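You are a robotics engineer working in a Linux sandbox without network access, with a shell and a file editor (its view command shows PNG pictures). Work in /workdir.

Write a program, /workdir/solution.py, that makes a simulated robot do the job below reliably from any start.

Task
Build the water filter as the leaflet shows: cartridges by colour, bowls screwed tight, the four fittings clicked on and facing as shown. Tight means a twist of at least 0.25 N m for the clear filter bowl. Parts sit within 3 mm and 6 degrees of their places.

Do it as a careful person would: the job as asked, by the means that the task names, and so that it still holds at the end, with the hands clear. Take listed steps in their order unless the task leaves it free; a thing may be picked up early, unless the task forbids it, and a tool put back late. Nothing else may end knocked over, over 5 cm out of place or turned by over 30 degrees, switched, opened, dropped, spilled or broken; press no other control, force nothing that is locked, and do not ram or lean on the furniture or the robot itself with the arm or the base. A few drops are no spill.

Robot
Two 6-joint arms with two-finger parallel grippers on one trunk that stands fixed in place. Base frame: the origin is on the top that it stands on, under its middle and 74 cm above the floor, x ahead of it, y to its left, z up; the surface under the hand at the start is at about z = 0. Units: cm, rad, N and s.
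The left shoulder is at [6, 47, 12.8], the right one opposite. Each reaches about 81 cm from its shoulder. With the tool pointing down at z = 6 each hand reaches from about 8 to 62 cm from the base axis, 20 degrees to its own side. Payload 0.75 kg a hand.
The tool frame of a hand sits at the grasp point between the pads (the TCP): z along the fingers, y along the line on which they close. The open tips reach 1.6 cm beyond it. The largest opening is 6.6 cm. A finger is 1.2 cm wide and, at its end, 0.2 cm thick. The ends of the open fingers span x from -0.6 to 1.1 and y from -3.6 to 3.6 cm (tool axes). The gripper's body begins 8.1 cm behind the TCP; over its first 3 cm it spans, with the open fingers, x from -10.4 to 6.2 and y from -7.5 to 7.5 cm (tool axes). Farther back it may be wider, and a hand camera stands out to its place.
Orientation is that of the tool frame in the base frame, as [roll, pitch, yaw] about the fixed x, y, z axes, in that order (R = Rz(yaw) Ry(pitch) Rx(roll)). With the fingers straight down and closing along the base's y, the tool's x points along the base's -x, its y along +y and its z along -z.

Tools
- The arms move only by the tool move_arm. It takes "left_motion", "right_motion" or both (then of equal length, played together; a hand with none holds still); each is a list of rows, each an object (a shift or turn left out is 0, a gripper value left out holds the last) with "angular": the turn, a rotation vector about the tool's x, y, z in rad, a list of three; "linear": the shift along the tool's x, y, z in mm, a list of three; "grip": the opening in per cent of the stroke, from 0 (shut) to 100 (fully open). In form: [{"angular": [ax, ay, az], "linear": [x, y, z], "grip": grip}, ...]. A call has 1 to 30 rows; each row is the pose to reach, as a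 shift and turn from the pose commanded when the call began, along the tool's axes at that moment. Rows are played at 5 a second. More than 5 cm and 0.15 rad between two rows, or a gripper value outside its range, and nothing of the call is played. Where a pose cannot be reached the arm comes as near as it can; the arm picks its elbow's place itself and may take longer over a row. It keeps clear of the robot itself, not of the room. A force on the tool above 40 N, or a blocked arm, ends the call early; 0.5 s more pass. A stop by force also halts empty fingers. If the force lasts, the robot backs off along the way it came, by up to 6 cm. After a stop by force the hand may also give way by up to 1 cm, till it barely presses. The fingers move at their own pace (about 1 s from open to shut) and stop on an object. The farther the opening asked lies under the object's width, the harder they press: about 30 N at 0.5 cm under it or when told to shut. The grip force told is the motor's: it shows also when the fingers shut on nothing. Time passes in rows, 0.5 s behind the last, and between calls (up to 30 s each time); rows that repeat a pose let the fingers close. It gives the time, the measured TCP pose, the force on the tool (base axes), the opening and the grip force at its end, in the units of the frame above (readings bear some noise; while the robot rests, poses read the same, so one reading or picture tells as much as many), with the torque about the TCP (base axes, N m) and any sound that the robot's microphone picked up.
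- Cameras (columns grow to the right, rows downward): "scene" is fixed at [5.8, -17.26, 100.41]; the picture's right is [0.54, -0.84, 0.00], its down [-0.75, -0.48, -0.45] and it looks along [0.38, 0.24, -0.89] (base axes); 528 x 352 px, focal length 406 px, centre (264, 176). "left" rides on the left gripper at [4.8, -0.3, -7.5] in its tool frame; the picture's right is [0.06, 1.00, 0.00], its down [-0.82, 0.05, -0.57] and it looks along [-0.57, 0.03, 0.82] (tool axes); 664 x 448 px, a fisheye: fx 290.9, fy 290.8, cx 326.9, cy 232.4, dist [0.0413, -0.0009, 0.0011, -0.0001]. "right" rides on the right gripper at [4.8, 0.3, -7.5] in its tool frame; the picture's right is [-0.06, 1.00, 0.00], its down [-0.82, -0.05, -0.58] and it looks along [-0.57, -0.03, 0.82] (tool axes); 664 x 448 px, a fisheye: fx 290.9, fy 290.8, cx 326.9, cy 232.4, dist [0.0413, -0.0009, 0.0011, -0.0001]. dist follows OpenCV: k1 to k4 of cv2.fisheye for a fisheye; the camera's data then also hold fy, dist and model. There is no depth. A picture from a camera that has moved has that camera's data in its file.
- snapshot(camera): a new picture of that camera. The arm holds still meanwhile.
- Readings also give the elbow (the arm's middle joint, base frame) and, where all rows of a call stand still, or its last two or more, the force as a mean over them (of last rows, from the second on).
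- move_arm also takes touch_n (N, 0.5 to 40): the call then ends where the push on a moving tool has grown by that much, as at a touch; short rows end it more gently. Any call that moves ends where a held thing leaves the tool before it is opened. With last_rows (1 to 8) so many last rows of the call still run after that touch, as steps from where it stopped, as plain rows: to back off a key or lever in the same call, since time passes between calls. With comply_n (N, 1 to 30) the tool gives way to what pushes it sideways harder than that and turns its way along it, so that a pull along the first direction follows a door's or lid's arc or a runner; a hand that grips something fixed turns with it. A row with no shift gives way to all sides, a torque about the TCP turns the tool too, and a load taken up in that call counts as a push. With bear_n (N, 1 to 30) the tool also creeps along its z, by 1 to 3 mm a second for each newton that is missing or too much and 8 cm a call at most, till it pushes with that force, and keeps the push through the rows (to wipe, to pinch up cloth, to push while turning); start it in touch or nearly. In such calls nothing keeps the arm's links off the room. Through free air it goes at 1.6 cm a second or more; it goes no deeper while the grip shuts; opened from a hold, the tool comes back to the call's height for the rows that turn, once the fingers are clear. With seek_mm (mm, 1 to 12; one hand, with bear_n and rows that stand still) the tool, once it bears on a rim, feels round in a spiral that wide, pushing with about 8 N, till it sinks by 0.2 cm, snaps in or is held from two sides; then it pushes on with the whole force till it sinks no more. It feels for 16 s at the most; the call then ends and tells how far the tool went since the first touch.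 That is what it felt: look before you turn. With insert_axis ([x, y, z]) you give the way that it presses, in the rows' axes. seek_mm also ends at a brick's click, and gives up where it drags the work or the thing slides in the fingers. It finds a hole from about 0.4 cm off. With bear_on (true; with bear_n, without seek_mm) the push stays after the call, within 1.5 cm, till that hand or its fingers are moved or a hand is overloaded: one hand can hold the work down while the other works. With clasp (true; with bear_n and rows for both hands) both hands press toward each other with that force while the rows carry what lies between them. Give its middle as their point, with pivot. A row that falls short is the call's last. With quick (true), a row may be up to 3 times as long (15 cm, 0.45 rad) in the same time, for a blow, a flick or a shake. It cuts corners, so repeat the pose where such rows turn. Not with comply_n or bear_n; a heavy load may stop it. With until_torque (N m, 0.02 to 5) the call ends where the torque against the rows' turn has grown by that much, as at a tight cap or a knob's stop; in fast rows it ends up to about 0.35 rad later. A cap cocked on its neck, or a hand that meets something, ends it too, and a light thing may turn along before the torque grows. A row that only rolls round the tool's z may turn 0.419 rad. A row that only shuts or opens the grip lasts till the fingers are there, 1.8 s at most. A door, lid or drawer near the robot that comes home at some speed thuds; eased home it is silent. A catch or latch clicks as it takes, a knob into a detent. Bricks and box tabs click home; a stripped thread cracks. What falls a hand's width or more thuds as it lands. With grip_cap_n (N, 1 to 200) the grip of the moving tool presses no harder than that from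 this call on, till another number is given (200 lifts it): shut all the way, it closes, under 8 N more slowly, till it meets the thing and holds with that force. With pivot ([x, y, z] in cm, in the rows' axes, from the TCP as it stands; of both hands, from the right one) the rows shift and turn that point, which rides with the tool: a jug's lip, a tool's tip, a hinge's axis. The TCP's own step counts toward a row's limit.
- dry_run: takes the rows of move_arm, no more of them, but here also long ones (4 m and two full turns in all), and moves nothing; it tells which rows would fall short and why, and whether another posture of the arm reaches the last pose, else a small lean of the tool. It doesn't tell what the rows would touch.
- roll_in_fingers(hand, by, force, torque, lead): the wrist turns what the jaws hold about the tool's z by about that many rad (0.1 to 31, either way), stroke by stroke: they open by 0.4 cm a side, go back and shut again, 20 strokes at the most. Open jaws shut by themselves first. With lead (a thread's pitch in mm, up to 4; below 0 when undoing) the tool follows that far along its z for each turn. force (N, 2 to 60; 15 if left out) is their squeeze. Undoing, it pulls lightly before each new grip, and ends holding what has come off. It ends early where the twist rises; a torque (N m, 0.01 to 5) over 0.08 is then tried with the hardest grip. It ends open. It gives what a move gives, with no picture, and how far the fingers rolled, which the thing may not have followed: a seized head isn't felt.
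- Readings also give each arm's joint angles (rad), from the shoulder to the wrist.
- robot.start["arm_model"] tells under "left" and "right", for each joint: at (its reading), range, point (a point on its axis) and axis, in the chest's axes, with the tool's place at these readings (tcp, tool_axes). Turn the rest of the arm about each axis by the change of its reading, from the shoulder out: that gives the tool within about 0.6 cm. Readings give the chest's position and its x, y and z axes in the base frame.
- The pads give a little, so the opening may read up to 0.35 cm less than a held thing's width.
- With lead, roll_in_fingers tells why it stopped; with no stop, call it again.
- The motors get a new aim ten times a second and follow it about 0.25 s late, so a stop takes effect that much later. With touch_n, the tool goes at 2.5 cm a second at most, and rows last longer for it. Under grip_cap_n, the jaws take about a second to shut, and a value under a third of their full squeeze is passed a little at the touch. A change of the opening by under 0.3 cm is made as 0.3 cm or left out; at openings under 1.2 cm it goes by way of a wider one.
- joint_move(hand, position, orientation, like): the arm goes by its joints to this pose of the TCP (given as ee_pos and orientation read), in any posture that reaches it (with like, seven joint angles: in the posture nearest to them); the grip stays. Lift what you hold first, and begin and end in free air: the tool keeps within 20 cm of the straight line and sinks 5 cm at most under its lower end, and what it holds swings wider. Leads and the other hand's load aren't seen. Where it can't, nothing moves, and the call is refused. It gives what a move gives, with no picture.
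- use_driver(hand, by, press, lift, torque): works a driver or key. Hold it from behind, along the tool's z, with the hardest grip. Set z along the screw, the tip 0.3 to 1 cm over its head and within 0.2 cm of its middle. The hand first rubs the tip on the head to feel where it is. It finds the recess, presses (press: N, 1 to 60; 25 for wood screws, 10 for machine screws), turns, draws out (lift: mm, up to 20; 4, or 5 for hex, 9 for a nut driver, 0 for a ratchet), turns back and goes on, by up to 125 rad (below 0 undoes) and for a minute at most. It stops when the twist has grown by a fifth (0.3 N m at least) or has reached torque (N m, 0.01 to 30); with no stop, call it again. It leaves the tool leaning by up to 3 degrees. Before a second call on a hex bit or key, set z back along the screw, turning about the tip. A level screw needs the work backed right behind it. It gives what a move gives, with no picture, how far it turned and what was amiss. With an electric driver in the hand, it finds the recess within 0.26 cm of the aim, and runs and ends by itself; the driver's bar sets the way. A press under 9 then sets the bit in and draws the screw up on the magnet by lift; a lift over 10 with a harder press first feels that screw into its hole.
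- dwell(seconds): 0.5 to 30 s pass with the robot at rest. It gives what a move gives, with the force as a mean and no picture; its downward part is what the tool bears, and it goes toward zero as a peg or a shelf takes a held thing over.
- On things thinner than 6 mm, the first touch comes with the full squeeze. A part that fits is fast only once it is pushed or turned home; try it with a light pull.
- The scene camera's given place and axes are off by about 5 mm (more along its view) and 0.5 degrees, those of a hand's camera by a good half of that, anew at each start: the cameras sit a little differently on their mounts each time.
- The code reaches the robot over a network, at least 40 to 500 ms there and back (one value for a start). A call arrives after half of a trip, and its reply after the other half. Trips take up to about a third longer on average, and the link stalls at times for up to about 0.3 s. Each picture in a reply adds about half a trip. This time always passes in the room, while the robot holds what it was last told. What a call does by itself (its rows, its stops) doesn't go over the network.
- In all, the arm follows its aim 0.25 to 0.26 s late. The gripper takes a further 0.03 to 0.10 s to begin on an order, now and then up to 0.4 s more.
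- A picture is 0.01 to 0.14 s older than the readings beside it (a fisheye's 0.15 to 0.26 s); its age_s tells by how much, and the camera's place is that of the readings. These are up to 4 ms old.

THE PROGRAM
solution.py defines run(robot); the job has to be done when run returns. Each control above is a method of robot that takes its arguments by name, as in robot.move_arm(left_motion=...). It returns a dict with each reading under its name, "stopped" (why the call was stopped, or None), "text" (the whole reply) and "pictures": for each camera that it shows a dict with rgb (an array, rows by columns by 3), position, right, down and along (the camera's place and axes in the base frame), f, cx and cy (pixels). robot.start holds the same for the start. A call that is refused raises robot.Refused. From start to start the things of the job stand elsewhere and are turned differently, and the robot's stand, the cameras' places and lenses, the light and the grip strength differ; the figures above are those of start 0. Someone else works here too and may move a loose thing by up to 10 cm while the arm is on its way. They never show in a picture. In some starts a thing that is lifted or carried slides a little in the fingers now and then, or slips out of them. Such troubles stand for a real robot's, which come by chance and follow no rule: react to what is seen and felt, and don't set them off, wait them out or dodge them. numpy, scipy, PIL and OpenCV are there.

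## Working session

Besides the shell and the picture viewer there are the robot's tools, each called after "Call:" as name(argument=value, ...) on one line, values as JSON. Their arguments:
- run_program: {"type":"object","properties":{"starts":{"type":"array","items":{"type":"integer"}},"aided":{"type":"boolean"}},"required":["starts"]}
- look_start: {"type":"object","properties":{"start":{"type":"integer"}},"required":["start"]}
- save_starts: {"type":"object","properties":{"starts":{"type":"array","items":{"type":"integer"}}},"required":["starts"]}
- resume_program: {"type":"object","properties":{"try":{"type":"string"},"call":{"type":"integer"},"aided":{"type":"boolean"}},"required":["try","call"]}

Start 0 reads:
clock: 0.0
left_ee_pos: [35.52, 22.18, 23.16]
left_orientation: [3.135, -0.007, 3.14]
left_wrist_force: [-0.5, 0.6, -0.7]
left_torque: [0.02, -0.04, 0.01]
left_opening: 6.6
left_gripper_force: 0.0
left_joint angles: [0.7, 0.094, 0.0, 1.442, 0.0, 1.616, 0.698]
left_elbow: [12.69, 41.29, 42.1]
right_ee_pos: [33.16, -12.56, 23.05]
right_orientation: [-3.131, -0.009, 3.141]
right_wrist_force: [-0.4, 0.2, 1.3]
right_torque: [-0.05, 0.01, -0.01]
right_opening: 6.6
right_gripper_force: 0.0
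right_joint angles: [0.904, 0.29, 0.0, 1.175, 0.002, 1.689, 0.902]
right_elbow: [14.81, -35.78, 39.82]
chest position: [0.0, -0.01, 12.82]
chest axes: [[1.0, -0.0002, 0.0], [0.0002, 1.0, 0.0], [0.0, 0.0, 1.0]]
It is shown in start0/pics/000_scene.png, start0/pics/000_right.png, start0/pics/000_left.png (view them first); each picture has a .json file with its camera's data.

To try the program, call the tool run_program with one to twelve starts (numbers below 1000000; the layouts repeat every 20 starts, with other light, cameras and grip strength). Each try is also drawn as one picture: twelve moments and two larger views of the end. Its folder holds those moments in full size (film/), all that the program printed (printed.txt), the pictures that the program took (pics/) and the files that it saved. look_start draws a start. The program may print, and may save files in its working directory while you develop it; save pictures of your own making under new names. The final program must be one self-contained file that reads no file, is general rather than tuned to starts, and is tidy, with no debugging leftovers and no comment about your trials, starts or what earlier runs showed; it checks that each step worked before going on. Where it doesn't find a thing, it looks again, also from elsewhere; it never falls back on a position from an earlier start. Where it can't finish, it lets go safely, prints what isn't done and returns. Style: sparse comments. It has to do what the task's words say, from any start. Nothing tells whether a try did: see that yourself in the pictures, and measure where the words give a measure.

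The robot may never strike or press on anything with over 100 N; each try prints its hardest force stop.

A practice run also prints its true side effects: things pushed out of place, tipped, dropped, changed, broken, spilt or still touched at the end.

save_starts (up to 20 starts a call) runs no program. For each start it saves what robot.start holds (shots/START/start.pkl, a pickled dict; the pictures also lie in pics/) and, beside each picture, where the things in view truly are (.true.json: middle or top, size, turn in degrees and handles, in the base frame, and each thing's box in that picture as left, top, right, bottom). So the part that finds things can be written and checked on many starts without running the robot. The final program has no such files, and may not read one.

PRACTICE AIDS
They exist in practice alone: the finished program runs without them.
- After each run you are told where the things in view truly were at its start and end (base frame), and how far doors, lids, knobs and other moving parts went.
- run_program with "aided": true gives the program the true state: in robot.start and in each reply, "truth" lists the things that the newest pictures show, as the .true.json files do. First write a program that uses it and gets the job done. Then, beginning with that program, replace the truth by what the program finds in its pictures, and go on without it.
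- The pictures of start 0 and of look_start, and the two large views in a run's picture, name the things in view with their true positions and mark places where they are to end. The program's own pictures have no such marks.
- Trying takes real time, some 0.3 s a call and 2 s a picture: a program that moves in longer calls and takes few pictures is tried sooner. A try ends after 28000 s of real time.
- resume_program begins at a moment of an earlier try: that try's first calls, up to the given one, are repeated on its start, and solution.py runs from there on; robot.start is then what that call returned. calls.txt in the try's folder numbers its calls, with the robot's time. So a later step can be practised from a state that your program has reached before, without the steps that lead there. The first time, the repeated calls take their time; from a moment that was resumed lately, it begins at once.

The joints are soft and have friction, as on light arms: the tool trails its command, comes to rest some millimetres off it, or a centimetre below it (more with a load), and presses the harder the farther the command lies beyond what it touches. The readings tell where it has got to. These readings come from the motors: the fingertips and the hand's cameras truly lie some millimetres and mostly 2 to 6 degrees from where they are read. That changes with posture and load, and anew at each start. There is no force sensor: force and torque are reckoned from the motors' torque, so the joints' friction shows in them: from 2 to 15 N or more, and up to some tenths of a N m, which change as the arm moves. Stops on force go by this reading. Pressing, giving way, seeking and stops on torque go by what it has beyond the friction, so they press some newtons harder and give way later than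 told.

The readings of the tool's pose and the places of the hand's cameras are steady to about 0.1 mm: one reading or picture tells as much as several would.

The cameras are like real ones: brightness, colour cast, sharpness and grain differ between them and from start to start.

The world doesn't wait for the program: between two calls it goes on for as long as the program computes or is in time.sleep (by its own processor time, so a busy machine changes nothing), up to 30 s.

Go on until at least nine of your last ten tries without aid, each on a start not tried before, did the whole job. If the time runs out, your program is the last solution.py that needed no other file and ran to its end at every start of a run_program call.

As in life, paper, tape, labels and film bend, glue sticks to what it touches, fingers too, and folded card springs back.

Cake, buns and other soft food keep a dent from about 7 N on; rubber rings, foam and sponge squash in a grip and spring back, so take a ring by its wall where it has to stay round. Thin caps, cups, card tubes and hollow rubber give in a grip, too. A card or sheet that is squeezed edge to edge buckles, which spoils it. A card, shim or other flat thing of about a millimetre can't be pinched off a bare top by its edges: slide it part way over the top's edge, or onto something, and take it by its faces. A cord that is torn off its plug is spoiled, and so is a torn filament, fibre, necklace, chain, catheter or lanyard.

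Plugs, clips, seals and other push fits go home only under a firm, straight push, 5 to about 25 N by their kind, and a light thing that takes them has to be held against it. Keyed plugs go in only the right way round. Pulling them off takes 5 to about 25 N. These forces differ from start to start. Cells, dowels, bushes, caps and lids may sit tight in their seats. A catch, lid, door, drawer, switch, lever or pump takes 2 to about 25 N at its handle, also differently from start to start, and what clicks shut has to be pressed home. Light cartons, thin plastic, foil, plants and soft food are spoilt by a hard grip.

```bash
cd /workdir; ls -laR . | head -60; for f in start0/pics/*.json; do echo $f; cat $f; echo; done; nproc; free -g; python3 -V; pip list 2>/dev/null
```

```text
.:
total 16
drwxr-xr-x  4 agent agent 4096 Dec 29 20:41 .
drwxr-xr-x 22 root  root  4096 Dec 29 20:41 ..
drwxr-xr-x  2 agent agent 4096 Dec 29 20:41 pics
drwxr-xr-x  3 agent agent 4096 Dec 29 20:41 start0

./pics:
total 8
drwxr-xr-x 2 agent agent 4096 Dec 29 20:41 .
drwxr-xr-x 4 agent agent 4096 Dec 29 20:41 ..

./start0:
total 12
drwxr-xr-x 3 agent agent 4096 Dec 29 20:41 .
drwxr-xr-x 4 agent agent 4096 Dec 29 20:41 ..
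drwxr-xr-x 2 agent agent 4096 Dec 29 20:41 pics

./start0/pics:
total 1220
drwxr-xr-x 2 agent agent   4096 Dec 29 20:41 .
drwxr-xr-x 3 agent agent   4096 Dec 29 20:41 ..
-rw-r--r-- 1 agent agent    270 Jan  1  1970 000_left.json
-rw-r--r-- 1 agent agent 411892 Jan  1  1970 000_left.png
-rw-r--r-- 1 agent agent    272 Jan  1  1970 000_right.json
-rw-r--r-- 1 agent agent 441314 Jan  1  1970 000_right.png
-rw-r--r-- 1 agent agent    195 Jan  1  1970 000_scene.json
-rw-r--r-- 1 agent agent 372286 Jan  1  1970 000_scene.png
start0/pics/000_left.json
{"position": [30.83, 21.86, 30.68], "right": [-0.0593, 0.9982, 0.01], "down": [0.8214, 0.0431, 0.5687], "along": [0.5672, 0.0419, -0.8225], "f": 290.9, "cx": 326.9, "cy": 232.4, "fy": 290.8, "dist": [0.0413, -0.0009, 0.0011, -0.0001], "model": "fisheye", "age_s": 0.191}
start0/pics/000_right.json
{"position": [28.47, -12.18, 30.64], "right": [0.0581, 0.9983, -0.0084], "down": [0.822, -0.0431, 0.5679], "along": [0.5666, -0.0399, -0.823], "f": 290.9, "cx": 326.9, "cy": 232.4, "fy": 290.8, "dist": [0.0413, -0.0009, 0.0011, -0.0001], "model": "fisheye", "age_s": 0.21}
start0/pics/000_scene.json
{"position": [5.8, -17.26, 100.41], "right": [0.5397, -0.8419, 0.0], "down": [-0.7533, -0.4829, -0.4464], "along": [0.3758, 0.2409, -0.8948], "f": 405.6, "cx": 264.0, "cy": 176.0, "age_s": 0.095}
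2
               total        used        free      shared  buff/cache   available
Mem:               3           0           3           0           0           3
Swap:              0           0           0
Python 3.13.15
```

View /workdir/start0/pics/000_scene.png

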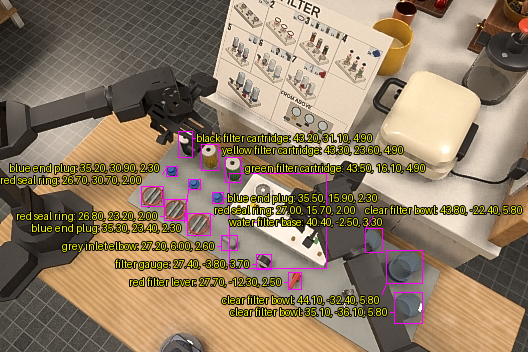

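View /workdir/start0/pics/000_right.png

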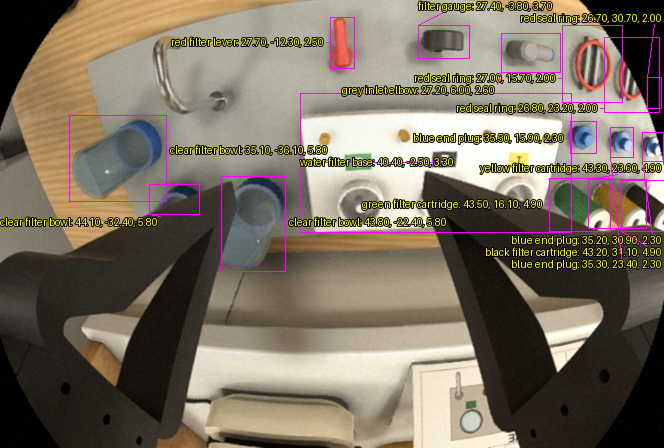

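View /workdir/start0/pics/000_left.png

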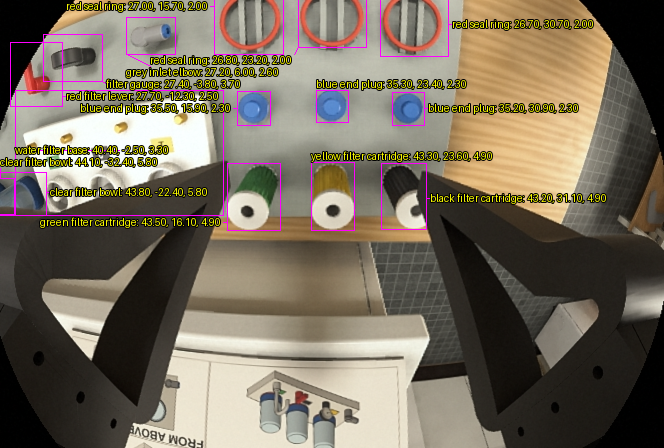

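Call:
save_starts(starts=[0,1,2,3,4,5,6,7,8,9,10,11,12,13,14,15,16,17,18,19])

```text
shots/0: start.pkl, pics/000_scene.true.json, pics/000_right.true.json, pics/000_left.true.json
shots/1: start.pkl, pics/000_scene.true.json, pics/000_right.true.json, pics/000_left.true.json
shots/2: start.pkl, pics/000_scene.true.json, pics/000_right.true.json, pics/000_left.true.json
shots/3: start.pkl, pics/000_scene.true.json, pics/000_right.true.json, pics/000_left.true.json
shots/4: start.pkl, pics/000_scene.true.json, pics/000_right.true.json, pics/000_left.true.json
shots/5: start.pkl, pics/000_scene.true.json, pics/000_right.true.json, pics/000_left.true.json
shots/6: start.pkl, pics/000_scene.true.json, pics/000_right.true.json, pics/000_left.true.json
shots/7: start.pkl, pics/000_scene.true.json, pics/000_right.true.json, pics/000_left.true.json
shots/8: start.pkl, pics/000_scene.true.json, pics/000_right.true.json, pics/000_left.true.json
shots/9: start.pkl, pics/000_scene.true.json, pics/000_right.true.json, pics/000_left.true.json
shots/10: start.pkl, pics/000_scene.true.json, pics/000_right.true.json, pics/000_left.true.json
shots/11: start.pkl, pics/000_scene.true.json, pics/000_right.true.json, pics/000_left.true.json
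shots/12: start.pkl, pics/000_scene.true.json, pics/000_right.true.json, pics/000_left.true.json
shots/13: start.pkl, pics/000_scene.true.json, pics/000_right.true.json, pics/000_left.true.json
shots/14: start.pkl, pics/000_scene.true.json, pics/000_right.true.json, pics/000_left.true.json
shots/15: start.pkl, pics/000_scene.true.json, pics/000_right.true.json, pics/000_left.true.json
shots/16: start.pkl, pics/000_scene.true.json, pics/000_right.true.json, pics/000_left.true.json
shots/17: start.pkl, pics/000_scene.true.json, pics/000_right.true.json, pics/000_left.true.json
shots/18: start.pkl, pics/000_scene.true.json, pics/000_right.true.json, pics/000_left.true.json
shots/19: start.pkl, pics/000_scene.true.json, pics/000_right.true.json, pics/000_left.true.json
```

Call:
look_start(start=1)

```text
clock: 0.0
left_ee_pos: [32.36, 14.5, 25.48]
left_orientation: [3.131, -0.007, 3.14]
left_wrist_force: [-0.3, 0.6, -0.1]
left_torque: [-0.03, 0.03, -0.02]
left_opening: 6.59
left_gripper_force: 0.0
left_joint angles: [0.89, 0.223, 0.0, 1.19, 0.0, 1.74, 0.887]
left_elbow: [13.78, 37.28, 40.68]
right_ee_pos: [27.14, -10.28, 28.63]
right_orientation: [-3.131, -0.005, 3.141]
right_wrist_force: [-0.7, -1.0, -0.6]
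right_torque: [0.06, 0.02, 0.01]
right_opening: 6.59
right_gripper_force: 0.0
right_joint angles: [1.049, 0.274, 0.0, 1.009, 0.0, 1.871, 1.047]
right_elbow: [12.9, -35.0, 40.1]
chest position: [0.02, -0.0, 12.8]
chest axes: [[1.0, -0.0002, 0.0], [0.0002, 1.0, 0.0], [0.0, 0.0, 1.0]]
pictures: runs/002_start1/pics/000_scene.png, runs/002_start1/pics/000_right.png, runs/002_start1/pics/000_left.png
```

```bash
cd /workdir; ls -R shots/0 runs pics | head -40; cat shots/0/pics/000_scene.true.json; echo; cat shots/0/pics/000_right.true.json; python3 -c "
import pickle
s=pickle.load(open('shots/0/start.pkl','rb'))
for k,v in s.items():
    if k=='pictures':
        for c,p in v.items(): print(c,{a:(b if a!='rgb' else b.shape) for a,b in p.items()})
    else: print(k,repr(v))
"; python3 -c "import numpy, scipy, cv2, PIL; print(numpy.__version__, scipy.__version__, cv2.__version__, PIL.__version__)"; python3 -c "import matplotlib"; python3 -c "import mujoco"; which gcc g++
```

```text
pics:

runs:
002_start1

runs/002_start1:
pics

runs/002_start1/pics:
000_left.json
000_left.png
000_right.json
000_right.png
000_scene.json
000_scene.png

shots/0:
pics
start.pkl

shots/0/pics:
000_left.json
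000_left.png
000_left.true.json
000_right.json
000_right.png
000_right.true.json
000_scene.json
000_scene.png
000_scene.true.json
{"time_s": 0.0, "things": [{"name": "water filter base", "centre": [40.4, -2.5, 3.3], "size": [27.6, 12.8, 4.5], "yaw": -89.0, "tilt": 0, "foot_top_z": [1.0, 5.5], "box": [229, 173, 326, 268]}, {"name": "red seal ring", "centre": [26.7, 30.7, 2.0], "size": [5.7, 5.7, 0.4], "yaw": -89.0, "tilt": 0, "foot_top_z": [1.8, 2.2], "box": [141, 186, 163, 206]}, {"name": "yellow filter cartridge", "centre": [43.3, 23.6, 4.9], "size": [3.7, 3.7, 7.8], "yaw": -89.0, "tilt": 0, "foot_top_z": [1.0, 8.8], "box": [201, 144, 218, 170]}, {"name": "blue end plug", "centre": [35.2, 30.9, 2.3], "size": [3.0, 3.0, 2.4], "yaw": -89.0, "tilt": 0, "foot_top_z": [1.1, 3.5], "box": [166, 166, 177, 176]}, {"name": "red seal ring", "centre": [26.8, 23.2, 2.0], "size": [5.7, 5.7, 0.4], "yaw": -89.0, "tilt": 0, "foot_top_z": [1.8, 2.2], "box": [164, 199, 186, 220]}, {"name": "black filter cartridge", "centre": [43.2, 31.1, 4.9], "size": [3.7, 3.7, 7.8], "yaw": -89.0, "tilt": 0, "foot_top_z": [1.0, 8.8], "box": [178, 131, 192, 157]}, {"name": "blue end plug", "centre": [35.3, 23.4, 2.3], "size": [3.0, 3.0, 2.4], "yaw": -89.0, "tilt": 0, "foot_top_z": [1.1, 3.5], "box": [188, 179, 200, 189]}, {"name": "red seal ring", "centre": [27.0, 15.7, 2.0], "size": [5.7, 5.7, 0.4], "yaw": -89.0, "tilt": 0, "foot_top_z": [1.8, 2.2], "box": [187, 213, 210, 235]}, {"name": "green filter cartridge", "centre": [43.5, 16.1, 4.9], "size": [3.7, 3.7, 7.8], "yaw": -89.0, "tilt": 0, "foot_top_z": [1.0, 8.8], "box": [225, 157, 241, 182]}, {"name": "blue end plug", "centre": [35.5, 15.9, 2.3], "size": [3.0, 3.0, 2.4], "yaw": -89.0, "tilt": 0, "foot_top_z": [1.1, 3.5], "box": [212, 192, 223, 203]},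 {"name": "clear filter bowl", "centre": [43.8, -22.4, 5.8], "size": [5.8, 5.8, 9.6], "yaw": -89.0, "tilt": 0, "foot_top_z": [1.0, 10.6], "box": [365, 228, 382, 252]}, {"name": "clear filter bowl", "centre": [44.1, -32.4, 5.8], "size": [5.8, 5.8, 9.6], "yaw": -89.0, "tilt": 0, "foot_top_z": [1.0, 10.6], "box": [386, 250, 422, 283]}, {"name": "clear filter bowl", "centre": [35.1, -36.1, 5.8], "size": [5.8, 5.8, 9.6], "yaw": -89.0, "tilt": 0, "foot_top_z": [1.0, 10.6], "box": [394, 292, 422, 323]}, {"name": "grey inlet elbow", "centre": [27.2, 6.0, 2.6], "size": [3.6, 2.0, 3.2], "yaw": -89.0, "tilt": 0, "foot_top_z": [1.0, 4.2], "box": [221, 235, 237, 250]}, {"name": "filter gauge", "centre": [27.4, -3.8, 3.7], "size": [3.4, 2.0, 5.4], "yaw": -89.0, "tilt": 0, "foot_top_z": [1.0, 6.4], "box": [256, 254, 271, 269]}, {"name": "red filter lever", "centre": [27.7, -12.3, 2.5], "size": [2.0, 4.4, 3.0], "yaw": -89.0, "tilt": 0, "foot_top_z": [1.0, 4.0], "box": [288, 272, 301, 289]}]}
{"time_s": 0.0, "things": [{"name": "water filter base", "centre": [40.4, -2.5, 3.3], "size": [27.6, 12.8, 4.5], "yaw": -89.0, "tilt": 0, "foot_top_z": [1.0, 5.5], "box": [300, 93, 571, 232]}, {"name": "red seal ring", "centre": [26.7, 30.7, 2.0], "size": [5.7, 5.7, 0.4], "yaw": -89.0, "tilt": 0, "foot_top_z": [1.8, 2.2], "box": [647, 77, 661, 108]}, {"name": "yellow filter cartridge", "centre": [43.3, 23.6, 4.9], "size": [3.7, 3.7, 7.8], "yaw": -89.0, "tilt": 0, "foot_top_z": [1.0, 8.8], "box": [588, 179, 646, 228]}, {"name": "blue end plug", "centre": [35.2, 30.9, 2.3], "size": [3.0, 3.0, 2.4], "yaw": -89.0, "tilt": 0, "foot_top_z": [1.1, 3.5], "box": [642, 132, 663, 161]}, {"name": "red seal ring", "centre": [26.8, 23.2, 2.0], "size": [5.7, 5.7, 0.4], "yaw": -89.0, "tilt": 0, "foot_top_z": [1.8,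 2.2], "box": [604, 37, 659, 112]}, {"name": "black filter cartridge", "centre": [43.2, 31.1, 4.9], "size": [3.7, 3.7, 7.8], "yaw": -89.0, "tilt": 0, "foot_top_z": [1.0, 8.8], "box": [621, 180, 673, 231]}, {"name": "blue end plug", "centre": [35.3, 23.4, 2.3], "size": [3.0, 3.0, 2.4], "yaw": -89.0, "tilt": 0, "foot_top_z": [1.1, 3.5], "box": [610, 127, 633, 157]}, {"name": "red seal ring", "centre": [27.0, 15.7, 2.0], "size": [5.7, 5.7, 0.4], "yaw": -89.0, "tilt": 0, "foot_top_z": [1.8, 2.2], "box": [562, 25, 622, 102]}, {"name": "green filter cartridge", "centre": [43.5, 16.1, 4.9], "size": [3.7, 3.7, 7.8], "yaw": -89.0, "tilt": 0, "foot_top_z": [1.0, 8.8], "box": [549, 178, 610, 231]}, {"name": "blue end plug", "centre": [35.5, 15.9, 2.3], "size": [3.0, 3.0, 2.4], "yaw": -89.0, "tilt": 0, "foot_top_z": [1.1, 3.5], "box": [570, 121, 596, 153]}, {"name": "clear filter bowl", "centre": [43.8, -22.4, 5.8], "size": [5.8, 5.8, 9.6], "yaw": -89.0, "tilt": 0, "foot_top_z": [1.0, 10.6], "box": [221, 176, 285, 271]}, {"name": "clear filter bowl", "centre": [44.1, -32.4, 5.8], "size": [5.8, 5.8, 9.6], "yaw": -89.0, "tilt": 0, "foot_top_z": [1.0, 10.6], "box": [149, 184, 199, 214]}, {"name": "clear filter bowl", "centre": [35.1, -36.1, 5.8], "size": [5.8, 5.8, 9.6], "yaw": -89.0, "tilt": 0, "foot_top_z": [1.0, 10.6], "box": [69, 115, 166, 201]}, {"name": "grey inlet elbow", "centre": [27.2, 6.0, 2.6], "size": [3.6, 2.0, 3.2], "yaw": -89.0, "tilt": 0, "foot_top_z": [1.0, 4.2], "box": [501, 33, 560, 72]}, {"name": "filter gauge", "centre": [27.4, -3.8, 3.7], "size": [3.4, 2.0, 5.4], "yaw": -89.0, "tilt": 0, "foot_top_z": [1.0, 6.4], "box": [418, 25, 469, 58]}, {"name": "red filter lever", "centre": [27.7, -12.3, 2.5], "size": [2.0, 4.4, 3.0], "yaw": -89.0, "tilt": 0, "foot_top_z": [1.0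, 4.0], "box": [330, 17, 354, 68]}]}stopped None
text 'clock: 0.0\nleft_ee_pos: [35.52, 22.18, 23.16]\nleft_orientation: [3.135, -0.007, 3.14]\nleft_wrist_force: [-0.5, 0.6, -0.7]\nleft_torque: [0.02, -0.04, 0.01]\nleft_opening: 6.6\nleft_gripper_force: 0.0\nleft_joint angles: [0.7, 0.094, 0.0, 1.442, 0.0, 1.616, 0.698]\nleft_elbow: [12.69, 41.29, 42.1]\nright_ee_pos: [33.16, -12.56, 23.05]\nright_orientation: [-3.131, -0.009, 3.141]\nright_wrist_force: [-0.4, 0.2, 1.3]\nright_torque: [-0.05, 0.01, -0.01]\nright_opening: 6.6\nright_gripper_force: 0.0\nright_joint angles: [0.904, 0.29, 0.0, 1.175, 0.002, 1.689, 0.902]\nright_elbow: [14.81, -35.78, 39.82]\nchest position: [0.0, -0.01, 12.82]\nchest axes: [[1.0, -0.0002, 0.0], [0.0002, 1.0, 0.0], [0.0, 0.0, 1.0]]'
clock 0.0
left_ee_pos [35.52, 22.18, 23.16]
left_orientation [3.135, -0.007, 3.14]
left_wrist_force [-0.5, 0.6, -0.7]
left_torque [0.02, -0.04, 0.01]
left_opening 6.6
left_gripper_force 0.0
left_joint angles [0.7, 0.094, 0.0, 1.442, 0.0, 1.616, 0.698]
left_elbow [12.69, 41.29, 42.1]
right_ee_pos [33.16, -12.56, 23.05]
right_orientation [-3.131, -0.009, 3.141]
right_wrist_force [-0.4, 0.2, 1.3]
right_torque [-0.05, 0.01, -0.01]
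right_opening 6.6
right_gripper_force 0.0
right_joint angles [0.904, 0.29, 0.0, 1.175, 0.002, 1.689, 0.902]
right_elbow [14.81, -35.78, 39.82]
chest position [0.0, -0.01, 12.82]
chest axes [[1.0, -0.0002, 0.0], [0.0002, 1.0, 0.0], [0.0, 0.0, 1.0]]
scene {'position': array([  5.8 , -17.26, 100.41]), 'right': array([ 0.5397, -0.8419,  0.    ]), 'down': array([-0.7533, -0.4829, -0.4464]), 'along': array([ 0.3758,  0.2409, -0.8948]), 'f': 405.6, 'cx': 264.0, 'cy': 176.0, 'age_s': 0.095, 'rgb': (352, 528, 3)}
right {'position': array([ 28.47, -12.18,  30.64]), 'right': array([ 0.0581,  0.9983, -0.0084]), 'down': array([ 0.822 , -0.0431,  0.5679]), 'along': array([ 0.5666, -0.0399, -0.823 ]), 'f': 290.9, 'cx': 326.9, 'cy': 232.4, 'fy': 290.8, 'dist': array([ 0.0413, -0.0009,  0.0011, -0.0001]), 'model': 'fisheye', 'age_s': 0.21, 'rgb': (448, 664, 3)}
left {'position': array([30.83, 21.86, 30.68]), 'right': array([-0.0593,  0.9982,  0.01  ]), 'down': array([0.8214, 0.0431, 0.5687]), 'along': array([ 0.5672,  0.0419, -0.8225]), 'f': 290.9, 'cx': 326.9, 'cy': 232.4, 'fy': 290.8, 'dist': array([ 0.0413, -0.0009,  0.0011, -0.0001]), 'model': 'fisheye', 'age_s': 0.191, 'rgb': (448, 664, 3)}
arm_model {'left': {'at': [0.69953, 0.09512, 0.0, 1.44094, -0.00035, 1.61652, 0.69743], 'range': [[-3.05433, 3.05433], [-1.81514, 1.22173], [0.0, 0.0], [0.03491, 3.10669], [-3.05433, 3.05433], [-1.8326, 2.19911], [-3.05433, 3.05433]], 'point': [[6.0, 47.0, -4.8], [6.0, 47.0, 0.0], [6.0, 47.0, 0.0], [12.72, 41.35, 29.3], [28.01, 28.48, 30.0], [35.66, 22.05, 30.34], [35.57, 22.12, 19.87]], 'axis': [[0.0, 0.0, -1.0], [0.6438, 0.7652, 0.0], [0.0, 0.0, 0.0], [0.6438, 0.7652, 0.0], [-0.7647, 0.6434, -0.0347], [0.6438, 0.7652, 0.0004], [0.0082, -0.0075, 0.9999]], 'slides': [False, False, False, False, False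, False, False], 'tcp': [35.5, 22.2, 10.37], 'tool_axes': [[-1.0, 0.0011, 0.0074], [0.0012, 1.0, 0.0074], [-0.0074, 0.0075, -0.9999]]}, 'right': {'at': [0.90321, 0.29042, 0.0, 1.17443, 0.00105, 1.69018, 0.90181], 'range': [[-3.05433, 3.05433], [-1.81514, 1.22173], [0.0, 0.0], [0.03491, 3.10669], [-3.05433, 3.05433], [-1.8326, 2.19911], [-3.05433, 3.05433]], 'point': [[6.0, -47.0, -4.8], [6.0, -47.0, 0.0], [6.0, -47.0, 0.0], [14.85, -35.77, 27.04], [27.16, -20.15, 29.16], [33.32, -12.35, 30.22], [33.22, -12.45, 19.74]], 'axis': [[0.0, 0.0, 1.0], [-0.7853, 0.6191, 0.0], [0.0, 0.0, 0.0], [-0.7853, 0.6191, 0.0], [0.6156, 0.7809, 0.1058], [-0.7854, 0.619, 0.001], [-0.0091, -0.0099, -0.9999]], 'slides': [False, False, False, False, False, False, False], 'tcp': [33.14, -12.54, 10.24], 'tool_axes': [[-1.0, -0.0007, 0.0084], [-0.0008, 1.0, -0.0099], [-0.0084, -0.0099, -0.9999]]}}
2.3.5 1.16.1 4.12.0 12.3.0Traceback (most recent call last):
  File "<string>", line 1, in <module>
    import matplotlib
ModuleNotFoundError: No module named 'matplotlib'
which: no gcc in (/usr/local/sbin:/usr/local/bin:/usr/sbin:/usr/bin:/sbin:/bin)
which: no g++ in (/usr/local/sbin:/usr/local/bin:/usr/sbin:/usr/bin:/sbin:/bin)
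```

View /workdir/runs/002_start1/pics/000_scene.png

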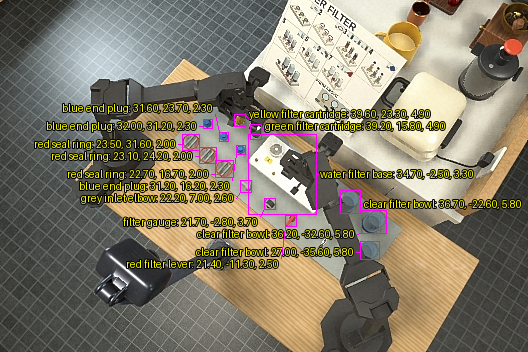

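```bash
cd /workdir; mkdir -p v; cat > /tmp/m.py <<'E'
import pickle, numpy as np, cv2, json
from PIL import Image
S=[pickle.load(open(f'shots/{i}/start.pkl','rb')) for i in range(20)]
ims=[s['pictures']['scene']['rgb'] for s in S]
for k in range(0,20,6):
    g=ims[k:k+6]
    while len(g)<6: g.append(np.zeros_like(ims[0]))
    Image.fromarray(np.vstack([np.hstack(g[0:3]),np.hstack(g[3:6])])).save(f'v/scenes{k}.png')
im=ims[0][0:150,205:405]
Image.fromarray(cv2.resize(im,None,fx=6,fy=6,interpolation=cv2.INTER_CUBIC)).save('v/leaf.png')
for i in range(20):
    T={}
    for c in ['scene','left','right']:
        for t in json.load(open(f'shots/{i}/pics/000_{c}.true.json'))['things']:
            T[(t['name'],tuple(t['centre']))]=t
    b=[t for t in T.values() if 'base' in t['name']][0]
    print(i,b['centre'],b['yaw'],b['size'], S[i]['left_ee_pos'],S[i]['right_ee_pos'],S[i]['pictures']['scene']['position'])
    a=np.radians(b['yaw']);R=np.array([[np.cos(a),-np.sin(a)],[np.sin(a),np.cos(a)]])
    if i<20:
      print('    ',' | '.join(f"{t['name'].split()[0][:3]}{t['name'].split()[-1][:4]} {np.round(R.T@(np.array(t['centre'][:2])-b['centre'][:2]),1)} {t['yaw']-b['yaw']:.0f}" for t in sorted(T.values(),key=lambda t:t['name'])))
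E
python3 /tmp/m.py
```

```text
0 [40.4, -2.5, 3.3] -89.0 [27.6, 12.8, 4.5] [35.52, 22.18, 23.16] [33.16, -12.56, 23.05] [  5.8  -17.26 100.41]
     blacart [-33.5   3.4] 0 | bluplug [-33.5  -4.6] 0 | bluplug [-26.   -4.6] 0 | bluplug [-18.5  -4.6] 0 | clebowl [20.   3.1] 0 | clebowl [30.   3.2] 0 | clebowl [33.5 -5.9] 0 | filgaug [  1.1 -13. ] 0 | grecart [-18.5   3.4] 0 | greelbo [ -8.7 -13. ] 0 | redleve [  9.6 -12.9] 0 | redring [-33.4 -13.1] 0 | redring [-25.9 -13.1] 0 | redring [-18.4 -13.1] 0 | watbase [0. 0.] 0 | yelcart [-26.    3.4] 0
1 [34.7, -2.5, 3.3] -93.0 [27.6, 12.8, 4.5] [32.36, 14.5, 25.48] [27.14, -10.28, 28.63] [ -3.11 -18.78 136.45]
     blacart [-33.5   3.5] 0 | bluplug [-33.5  -4.5] 0 | bluplug [-26.   -4.5] 0 | bluplug [-18.5  -4.5] 0 | clebowl [20.  3.] 0 | clebowl [30.   3.1] 0 | clebowl [33.5 -6. ] 0 | filgaug [  1. -13.] 0 | grecart [-18.5   3.5] 0 | greelbo [ -8.8 -13. ] 0 | redleve [  9.5 -12.8] 0 | redring [-33.5 -13. ] 0 | redring [-26.1 -13. ] 0 | redring [-18.5 -13. ] 0 | watbase [0. 0.] 0 | yelcart [-26.    3.5] 0
2 [39.8, -0.6, 3.3] -88.0 [27.6, 12.8, 4.5] [29.41, 19.79, 31.1] [33.25, -12.18, 23.11] [  7.41 -14.06 101.56]
     blacart [-33.5   3.7] 0 | bluplug [-33.6  -4.3] 0 | bluplug [-26.1  -4.4] 0 | bluplug [-18.6  -4.5] 0 | clebowl [20.   2.8] 0 | clebowl [30.   2.8] 0 | clebowl [33.4 -6.3] 0 | filgaug [  0.8 -13. ] 0 | grecart [-18.5   3.5] 0 | greelbo [ -9. -13.] 0 | redleve [  9.4 -13. ] 0 | redring [-33.7 -12.8] 0 | redring [-26.2 -12.9] 0 | redring [-18.7 -12.9] 0 | watbase [0. 0.] 0 | yelcart [-26.    3.6] 0
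3 [34.3, -3.6, 3.3] -90.0 [27.6, 12.8, 4.5] [36.05, 21.3, 23.15] [31.85, -15.54, 23.08] [  3.66   8.54 102.89]
     blacart [-33.5   3.6] 0 | bluplug [-33.5  -4.4] 0 | bluplug [-26.   -4.5] 0 | bluplug [-18.5  -4.5] 0 | clebowl [20.  3.] 0 | clebowl [30.  3.] 0 | clebowl [33.5 -6. ] 0 | filgaug [  0.9 -13. ] 0 | grecart [-18.5   3.5] 0 | greelbo [ -8.9 -13. ] 0 | redleve [  9.4 -12.9] 0 | redring [-33.6 -12.9] 0 | redring [-26.1 -13. ] 0 | redring [-18.6 -13. ] 0 | watbase [0. 0.] 0 | yelcart [-26.    3.5] 0
4 [39.9, 0.3, 3.3] -92.0 [27.6, 12.8, 4.5] [33.98, 24.48, 23.16] [34.54, -7.9, 22.95] [  1.69   7.97 101.15]
     blacart [-33.4   3.5] 0 | bluplug [-33.5  -4.5] 0 | bluplug [-26.   -4.5] 0 | bluplug [-18.5  -4.5] 0 | clebowl [20.  3.] 0 | clebowl [30.  3.] 0 | clebowl [33.5 -6. ] 0 | filgaug [  1.1 -13. ] 0 | grecart [-18.4   3.5] 0 | greelbo [ -8.8 -13. ] 0 | redleve [  9.6 -12.9] 0 | redring [-33.5 -13. ] 0 | redring [-26. -13.] 0 | redring [-18.5 -13.1] 0 | watbase [0. 0.] 0 | yelcart [-25.9   3.5] 0
5 [35.9, -3.4, 3.3] -89.0 [27.6, 12.8, 4.5] [32.5, 14.27, 28.31] [32.83, -13.32, 23.13] [ 24.33 -87.5   50.62]
     blacart [-33.4   3.2] 0 | bluplug [-33.4  -4.8] 0 | bluplug [-25.9  -4.7] 0 | bluplug [-18.4  -4.7] 0 | clebowl [20.1  3.2] 0 | clebowl [30.1  3.2] 0 | clebowl [33.6 -5.8] 0 | filgaug [  1.2 -13. ] 0 | grecart [-18.4   3.3] 0 | greelbo [ -8.6 -13.1] 0 | redleve [  9.7 -12.9] 0 | redring [-33.3 -13.3] 0 | redring [-25.8 -13.3] 0 | redring [-18.3 -13.2] 0 | watbase [0. 0.] 0 | yelcart [-25.9   3.3] 0
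6 [39.8, -0.4, 3.3] -91.0 [27.6, 12.8, 4.5] [33.89, 24.56, 23.15] [34.41, -8.38, 23.0] [ -0.59 -13.75 102.1 ]
     blacart [-33.6   3.8] 0 | bluplug [-33.6  -4.2] 0 | bluplug [-26.1  -4.3] 0 | bluplug [-18.6  -4.3] 0 | clebowl [20.   2.8] 0 | clebowl [30.   2.8] 0 | clebowl [33.4 -6.2] 0 | filgaug [  0.8 -13. ] 0 | grecart [-18.6   3.7] 0 | greelbo [ -9.  -12.9] 0 | redleve [  9.3 -12.9] 0 | redring [-33.7 -12.7] 0 | redring [-26.2 -12.8] 0 | redring [-18.7 -12.8] 0 | watbase [0. 0.] 0 | yelcart [-26.1   3.7] 0
7 [34.7, -3.4, 3.3] -88.0 [27.6, 12.8, 4.5] [32.37, 14.53, 23.08] [33.51, -11.59, 23.02] [-6.   -3.18 99.53]
     blacart [-33.5   3.8] 0 | bluplug [-33.5  -4.2] 0 | bluplug [-26.   -4.3] 0 | bluplug [-18.5  -4.4] 0 | clebowl [20.   2.9] 0 | clebowl [30.   2.9] 0 | clebowl [33.5 -6.2] 0 | filgaug [  0.9 -12.9] 0 | grecart [-18.5   3.6] 0 | greelbo [ -8.9 -12.9] 0 | redleve [  9.5 -12.9] 0 | redring [-33.6 -12.7] 0 | redring [-26.1 -12.8] 0 | redring [-18.6 -12.9] 0 | watbase [0. 0.] 0 | yelcart [-26.    3.7] 0
8 [35.0, -4.5, 3.3] -88.0 [27.6, 12.8, 4.5] [32.86, 13.22, 23.08] [33.74, -10.61, 23.03] [ 11.94  -0.13 104.67]
     blacart [-33.5   3.8] 0 | bluplug [-33.6  -4.2] 0 | bluplug [-26.1  -4.3] 0 | bluplug [-18.6  -4.4] 0 | clebowl [20.   2.9] 0 | clebowl [30.   2.8] 0 | clebowl [33.5 -6.3] 0 | filgaug [  0.9 -12.9] 0 | grecart [-18.5   3.6] 0 | greelbo [ -8.9 -12.9] 0 | redleve [  9.5 -12.9] 0 | redring [-33.6 -12.7] 0 | redring [-26.1 -12.8] 0 | redring [-18.6 -12.9] 0 | watbase [0. 0.] 0 | yelcart [-26.    3.7] 0
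9 [31.4, 0.5, 3.3] -89.0 [27.6, 12.8, 4.5] [35.24, 22.58, 23.22] [28.56, -5.29, 26.53] [ -5.88  11.03 101.49]
     blacart [-33.4   3.8] 0 | bluplug [-33.5  -4.2] 0 | bluplug [-26.   -4.3] 0 | bluplug [-18.5  -4.4] 0 | clebowl [20.1  2.9] 0 | clebowl [30.1  2.9] 0 | clebowl [33.5 -6.2] 0 | filgaug [  1. -13.] 0 | grecart [-18.4   3.6] 0 | greelbo [ -8.8 -12.9] 0 | redleve [  9.5 -13. ] 0 | redring [-33.5 -12.7] 0 | redring [-26.  -12.8] 0 | redring [-18.5 -12.9] 0 | watbase [0. 0.] 0 | yelcart [-25.9   3.7] 0
10 [39.5, 1.4, 3.3] -91.0 [27.6, 12.8, 4.5] [30.02, 18.86, 27.57] [33.7, -10.8, 23.02] [  2.12 -18.18 139.56]
     blacart [-33.5   3.6] 0 | bluplug [-33.5  -4.4] 0 | bluplug [-26.   -4.4] 0 | bluplug [-18.5  -4.4] 0 | clebowl [20.   2.9] 0 | clebowl [30.   2.9] 0 | clebowl [33.4 -6.1] 0 | filgaug [  0.9 -13. ] 0 | grecart [-18.5   3.6] 0 | greelbo [ -8.9 -13. ] 0 | redleve [  9.4 -12.9] 0 | redring [-33.6 -12.9] 0 | redring [-26.1 -12.9] 0 | redring [-18.6 -12.9] 0 | watbase [0. 0.] 0 | yelcart [-26.    3.6] 0
11 [39.4, -2.5, 3.3] -88.0 [27.6, 12.8, 4.5] [30.0, 18.88, 27.91] [34.21, -9.11, 23.03] [ 18.92 -15.67 106.  ]
     blacart [-33.5   3.8] 0 | bluplug [-33.6  -4.2] 0 | bluplug [-26.1  -4.3] 0 | bluplug [-18.6  -4.4] 0 | clebowl [20.   2.9] 0 | clebowl [30.   2.8] 0 | clebowl [33.5 -6.3] 0 | filgaug [  0.9 -13. ] 0 | grecart [-18.5   3.6] 0 | greelbo [ -8.9 -12.9] 0 | redleve [  9.5 -12.9] 0 | redring [-33.6 -12.7] 0 | redring [-26.1 -12.8] 0 | redring [-18.6 -12.9] 0 | watbase [0. 0.] 0 | yelcart [-26.    3.7] 0
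12 [35.9, -3.9, 3.3] -88.0 [27.6, 12.8, 4.5] [32.99, 12.94, 23.11] [32.87, -13.36, 23.09] [  8.24   1.58 103.51]
     blacart [-33.5   3.8] 0 | bluplug [-33.6  -4.2] 0 | bluplug [-26.1  -4.3] 0 | bluplug [-18.6  -4.4] 0 | clebowl [20.   2.8] 0 | clebowl [30.   2.8] 0 | clebowl [33.4 -6.4] 0 | filgaug [  0.8 -13. ] 0 | grecart [-18.5   3.6] 0 | greelbo [ -9. -13.] 0 | redleve [  9.4 -13. ] 0 | redring [-33.7 -12.7] 0 | redring [-26.2 -12.8] 0 | redring [-18.7 -12.9] 0 | watbase [0. 0.] 0 | yelcart [-26.    3.7] 0
13 [31.6, 1.0, 3.3] -90.0 [27.6, 12.8, 4.5] [28.73, 20.8, 30.59] [28.84, -3.19, 22.97] [ -2.06  15.38 101.42]
     blacart [-33.5   3.4] 0 | bluplug [-33.5  -4.6] 0 | bluplug [-26.   -4.6] 0 | bluplug [-18.5  -4.5] 0 | clebowl [20.  3.] 0 | clebowl [30.  3.] 0 | clebowl [33.5 -5.9] 0 | filgaug [  1. -13.] 0 | grecart [-18.5   3.5] 0 | greelbo [ -8.8 -13. ] 0 | redleve [  9.5 -12.9] 0 | redring [-33.5 -13.1] 0 | redring [-26.  -13.1] 0 | redring [-18.5 -13. ] 0 | watbase [0. 0.] 0 | yelcart [-26.    3.4] 0
14 [39.2, -2.4, 3.3] -93.0 [27.6, 12.8, 4.5] [32.39, 14.45, 23.06] [34.34, -8.79, 25.29] [ 14.67  26.69 100.04]
     blacart [-33.5   3.5] 0 | bluplug [-33.5  -4.5] 0 | bluplug [-26.   -4.5] 0 | bluplug [-18.5  -4.5] 0 | clebowl [20.   2.9] 0 | clebowl [30.  3.] 0 | clebowl [33.5 -6.1] 0 | filgaug [  1. -13.] 0 | grecart [-18.5   3.5] 0 | greelbo [ -8.8 -13. ] 0 | redleve [  9.5 -12.9] 0 | redring [-33.6 -13. ] 0 | redring [-26.1 -13. ] 0 | redring [-18.5 -13. ] 0 | watbase [0. 0.] 0 | yelcart [-26.    3.5] 0
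15 [35.2, -3.8, 3.3] -87.0 [27.6, 12.8, 4.5] [31.65, 15.86, 23.12] [34.1, -9.5, 22.94] [  6.89 -10.17 104.4 ]
     blacart [-33.4   3.8] 0 | bluplug [-33.5  -4.3] 0 | bluplug [-26.1  -4.3] 0 | bluplug [-18.6  -4.4] 0 | clebowl [20.1  2.9] 0 | clebowl [30.1  2.7] 0 | clebowl [33.5 -6.3] 0 | filgaug [  0.9 -13.1] 0 | grecart [-18.4   3.6] 0 | greelbo [ -8.9 -13. ] 0 | redleve [  9.4 -13. ] 0 | redring [-33.6 -12.8] 0 | redring [-26.1 -12.9] 0 | redring [-18.6 -12.8] 0 | watbase [0. 0.] 0 | yelcart [-25.9   3.7] 0
16 [33.8, -3.0, 3.3] -90.0 [27.6, 12.8, 4.5] [30.04, 18.71, 26.56] [33.1, -12.59, 23.15] [-18.67 -71.12 110.17]
     blacart [-33.6   3.3] 0 | bluplug [-33.5  -4.7] 0 | bluplug [-26.   -4.7] 0 | bluplug [-18.5  -4.6] 0 | clebowl [20.  3.] 0 | clebowl [30.   3.1] 0 | clebowl [33.5 -5.9] 0 | filgaug [  1. -13.] 0 | grecart [-18.6   3.4] 0 | greelbo [ -8.8 -13.1] 0 | redleve [  9.5 -12.9] 0 | redring [-33.5 -13.2] 0 | redring [-26.  -13.2] 0 | redring [-18.5 -13.1] 0 | watbase [0. 0.] 0 | yelcart [-26.1   3.3] 0
17 [34.5, -5.0, 3.3] -88.0 [27.6, 12.8, 4.5] [31.54, 16.17, 23.15] [31.47, -16.26, 26.41] [  8.68  -8.42 104.85]
     blacart [-33.5   3.6] 0 | bluplug [-33.5  -4.4] 0 | bluplug [-26.   -4.4] 0 | bluplug [-18.5  -4.5] 0 | clebowl [20.   2.9] 0 | clebowl [30.   2.9] 0 | clebowl [33.5 -6.2] 0 | filgaug [  0.9 -13. ] 0 | grecart [-18.5   3.5] 0 | greelbo [ -8.9 -13. ] 0 | redleve [  9.5 -12.9] 0 | redring [-33.6 -12.9] 0 | redring [-26.1 -12.9] 0 | redring [-18.6 -13. ] 0 | watbase [0. 0.] 0 | yelcart [-26.    3.6] 0
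18 [34.7, -2.8, 3.3] -88.0 [27.6, 12.8, 4.5] [32.22, 14.79, 23.06] [33.33, -11.98, 23.07] [ -0.65   3.9  103.28]
     blacart [-33.5   3.6] 0 | bluplug [-33.6  -4.4] 0 | bluplug [-26.1  -4.5] 0 | bluplug [-18.6  -4.5] 0 | clebowl [20.   2.9] 0 | clebowl [30.  3.] 0 | clebowl [33.5 -6.1] 0 | filgaug [  0.9 -13. ] 0 | grecart [-18.5   3.4] 0 | greelbo [ -8.9 -13. ] 0 | redleve [  9.5 -12.9] 0 | redring [-33.6 -12.9] 0 | redring [-26.1 -13. ] 0 | redring [-18.6 -13. ] 0 | watbase [0. 0.] 0 | yelcart [-26.    3.5] 0
19 [41.3, -2.3, 3.3] -91.0 [27.6, 12.8, 4.5] [30.75, 17.66, 26.94] [27.88, -8.07, 27.79] [  7.54  -5.27 103.21]
     blacart [-33.5   3.6] 0 | bluplug [-33.5  -4.4] 0 | bluplug [-26.   -4.4] 0 | bluplug [-18.5  -4.4] 0 | clebowl [20.   2.9] 0 | clebowl [30.   2.9] 0 | clebowl [33.5 -6. ] 0 | filgaug [  0.9 -13. ] 0 | grecart [-18.5   3.6] 0 | greelbo [ -8.9 -13. ] 0 | redleve [  9.4 -12.8] 0 | redring [-33.6 -12.9] 0 | redring [-26.1 -12.9] 0 | redring [-18.6 -12.9] 0 | watbase [0. 0.] 0 | yelcart [-26.    3.6] 0
```

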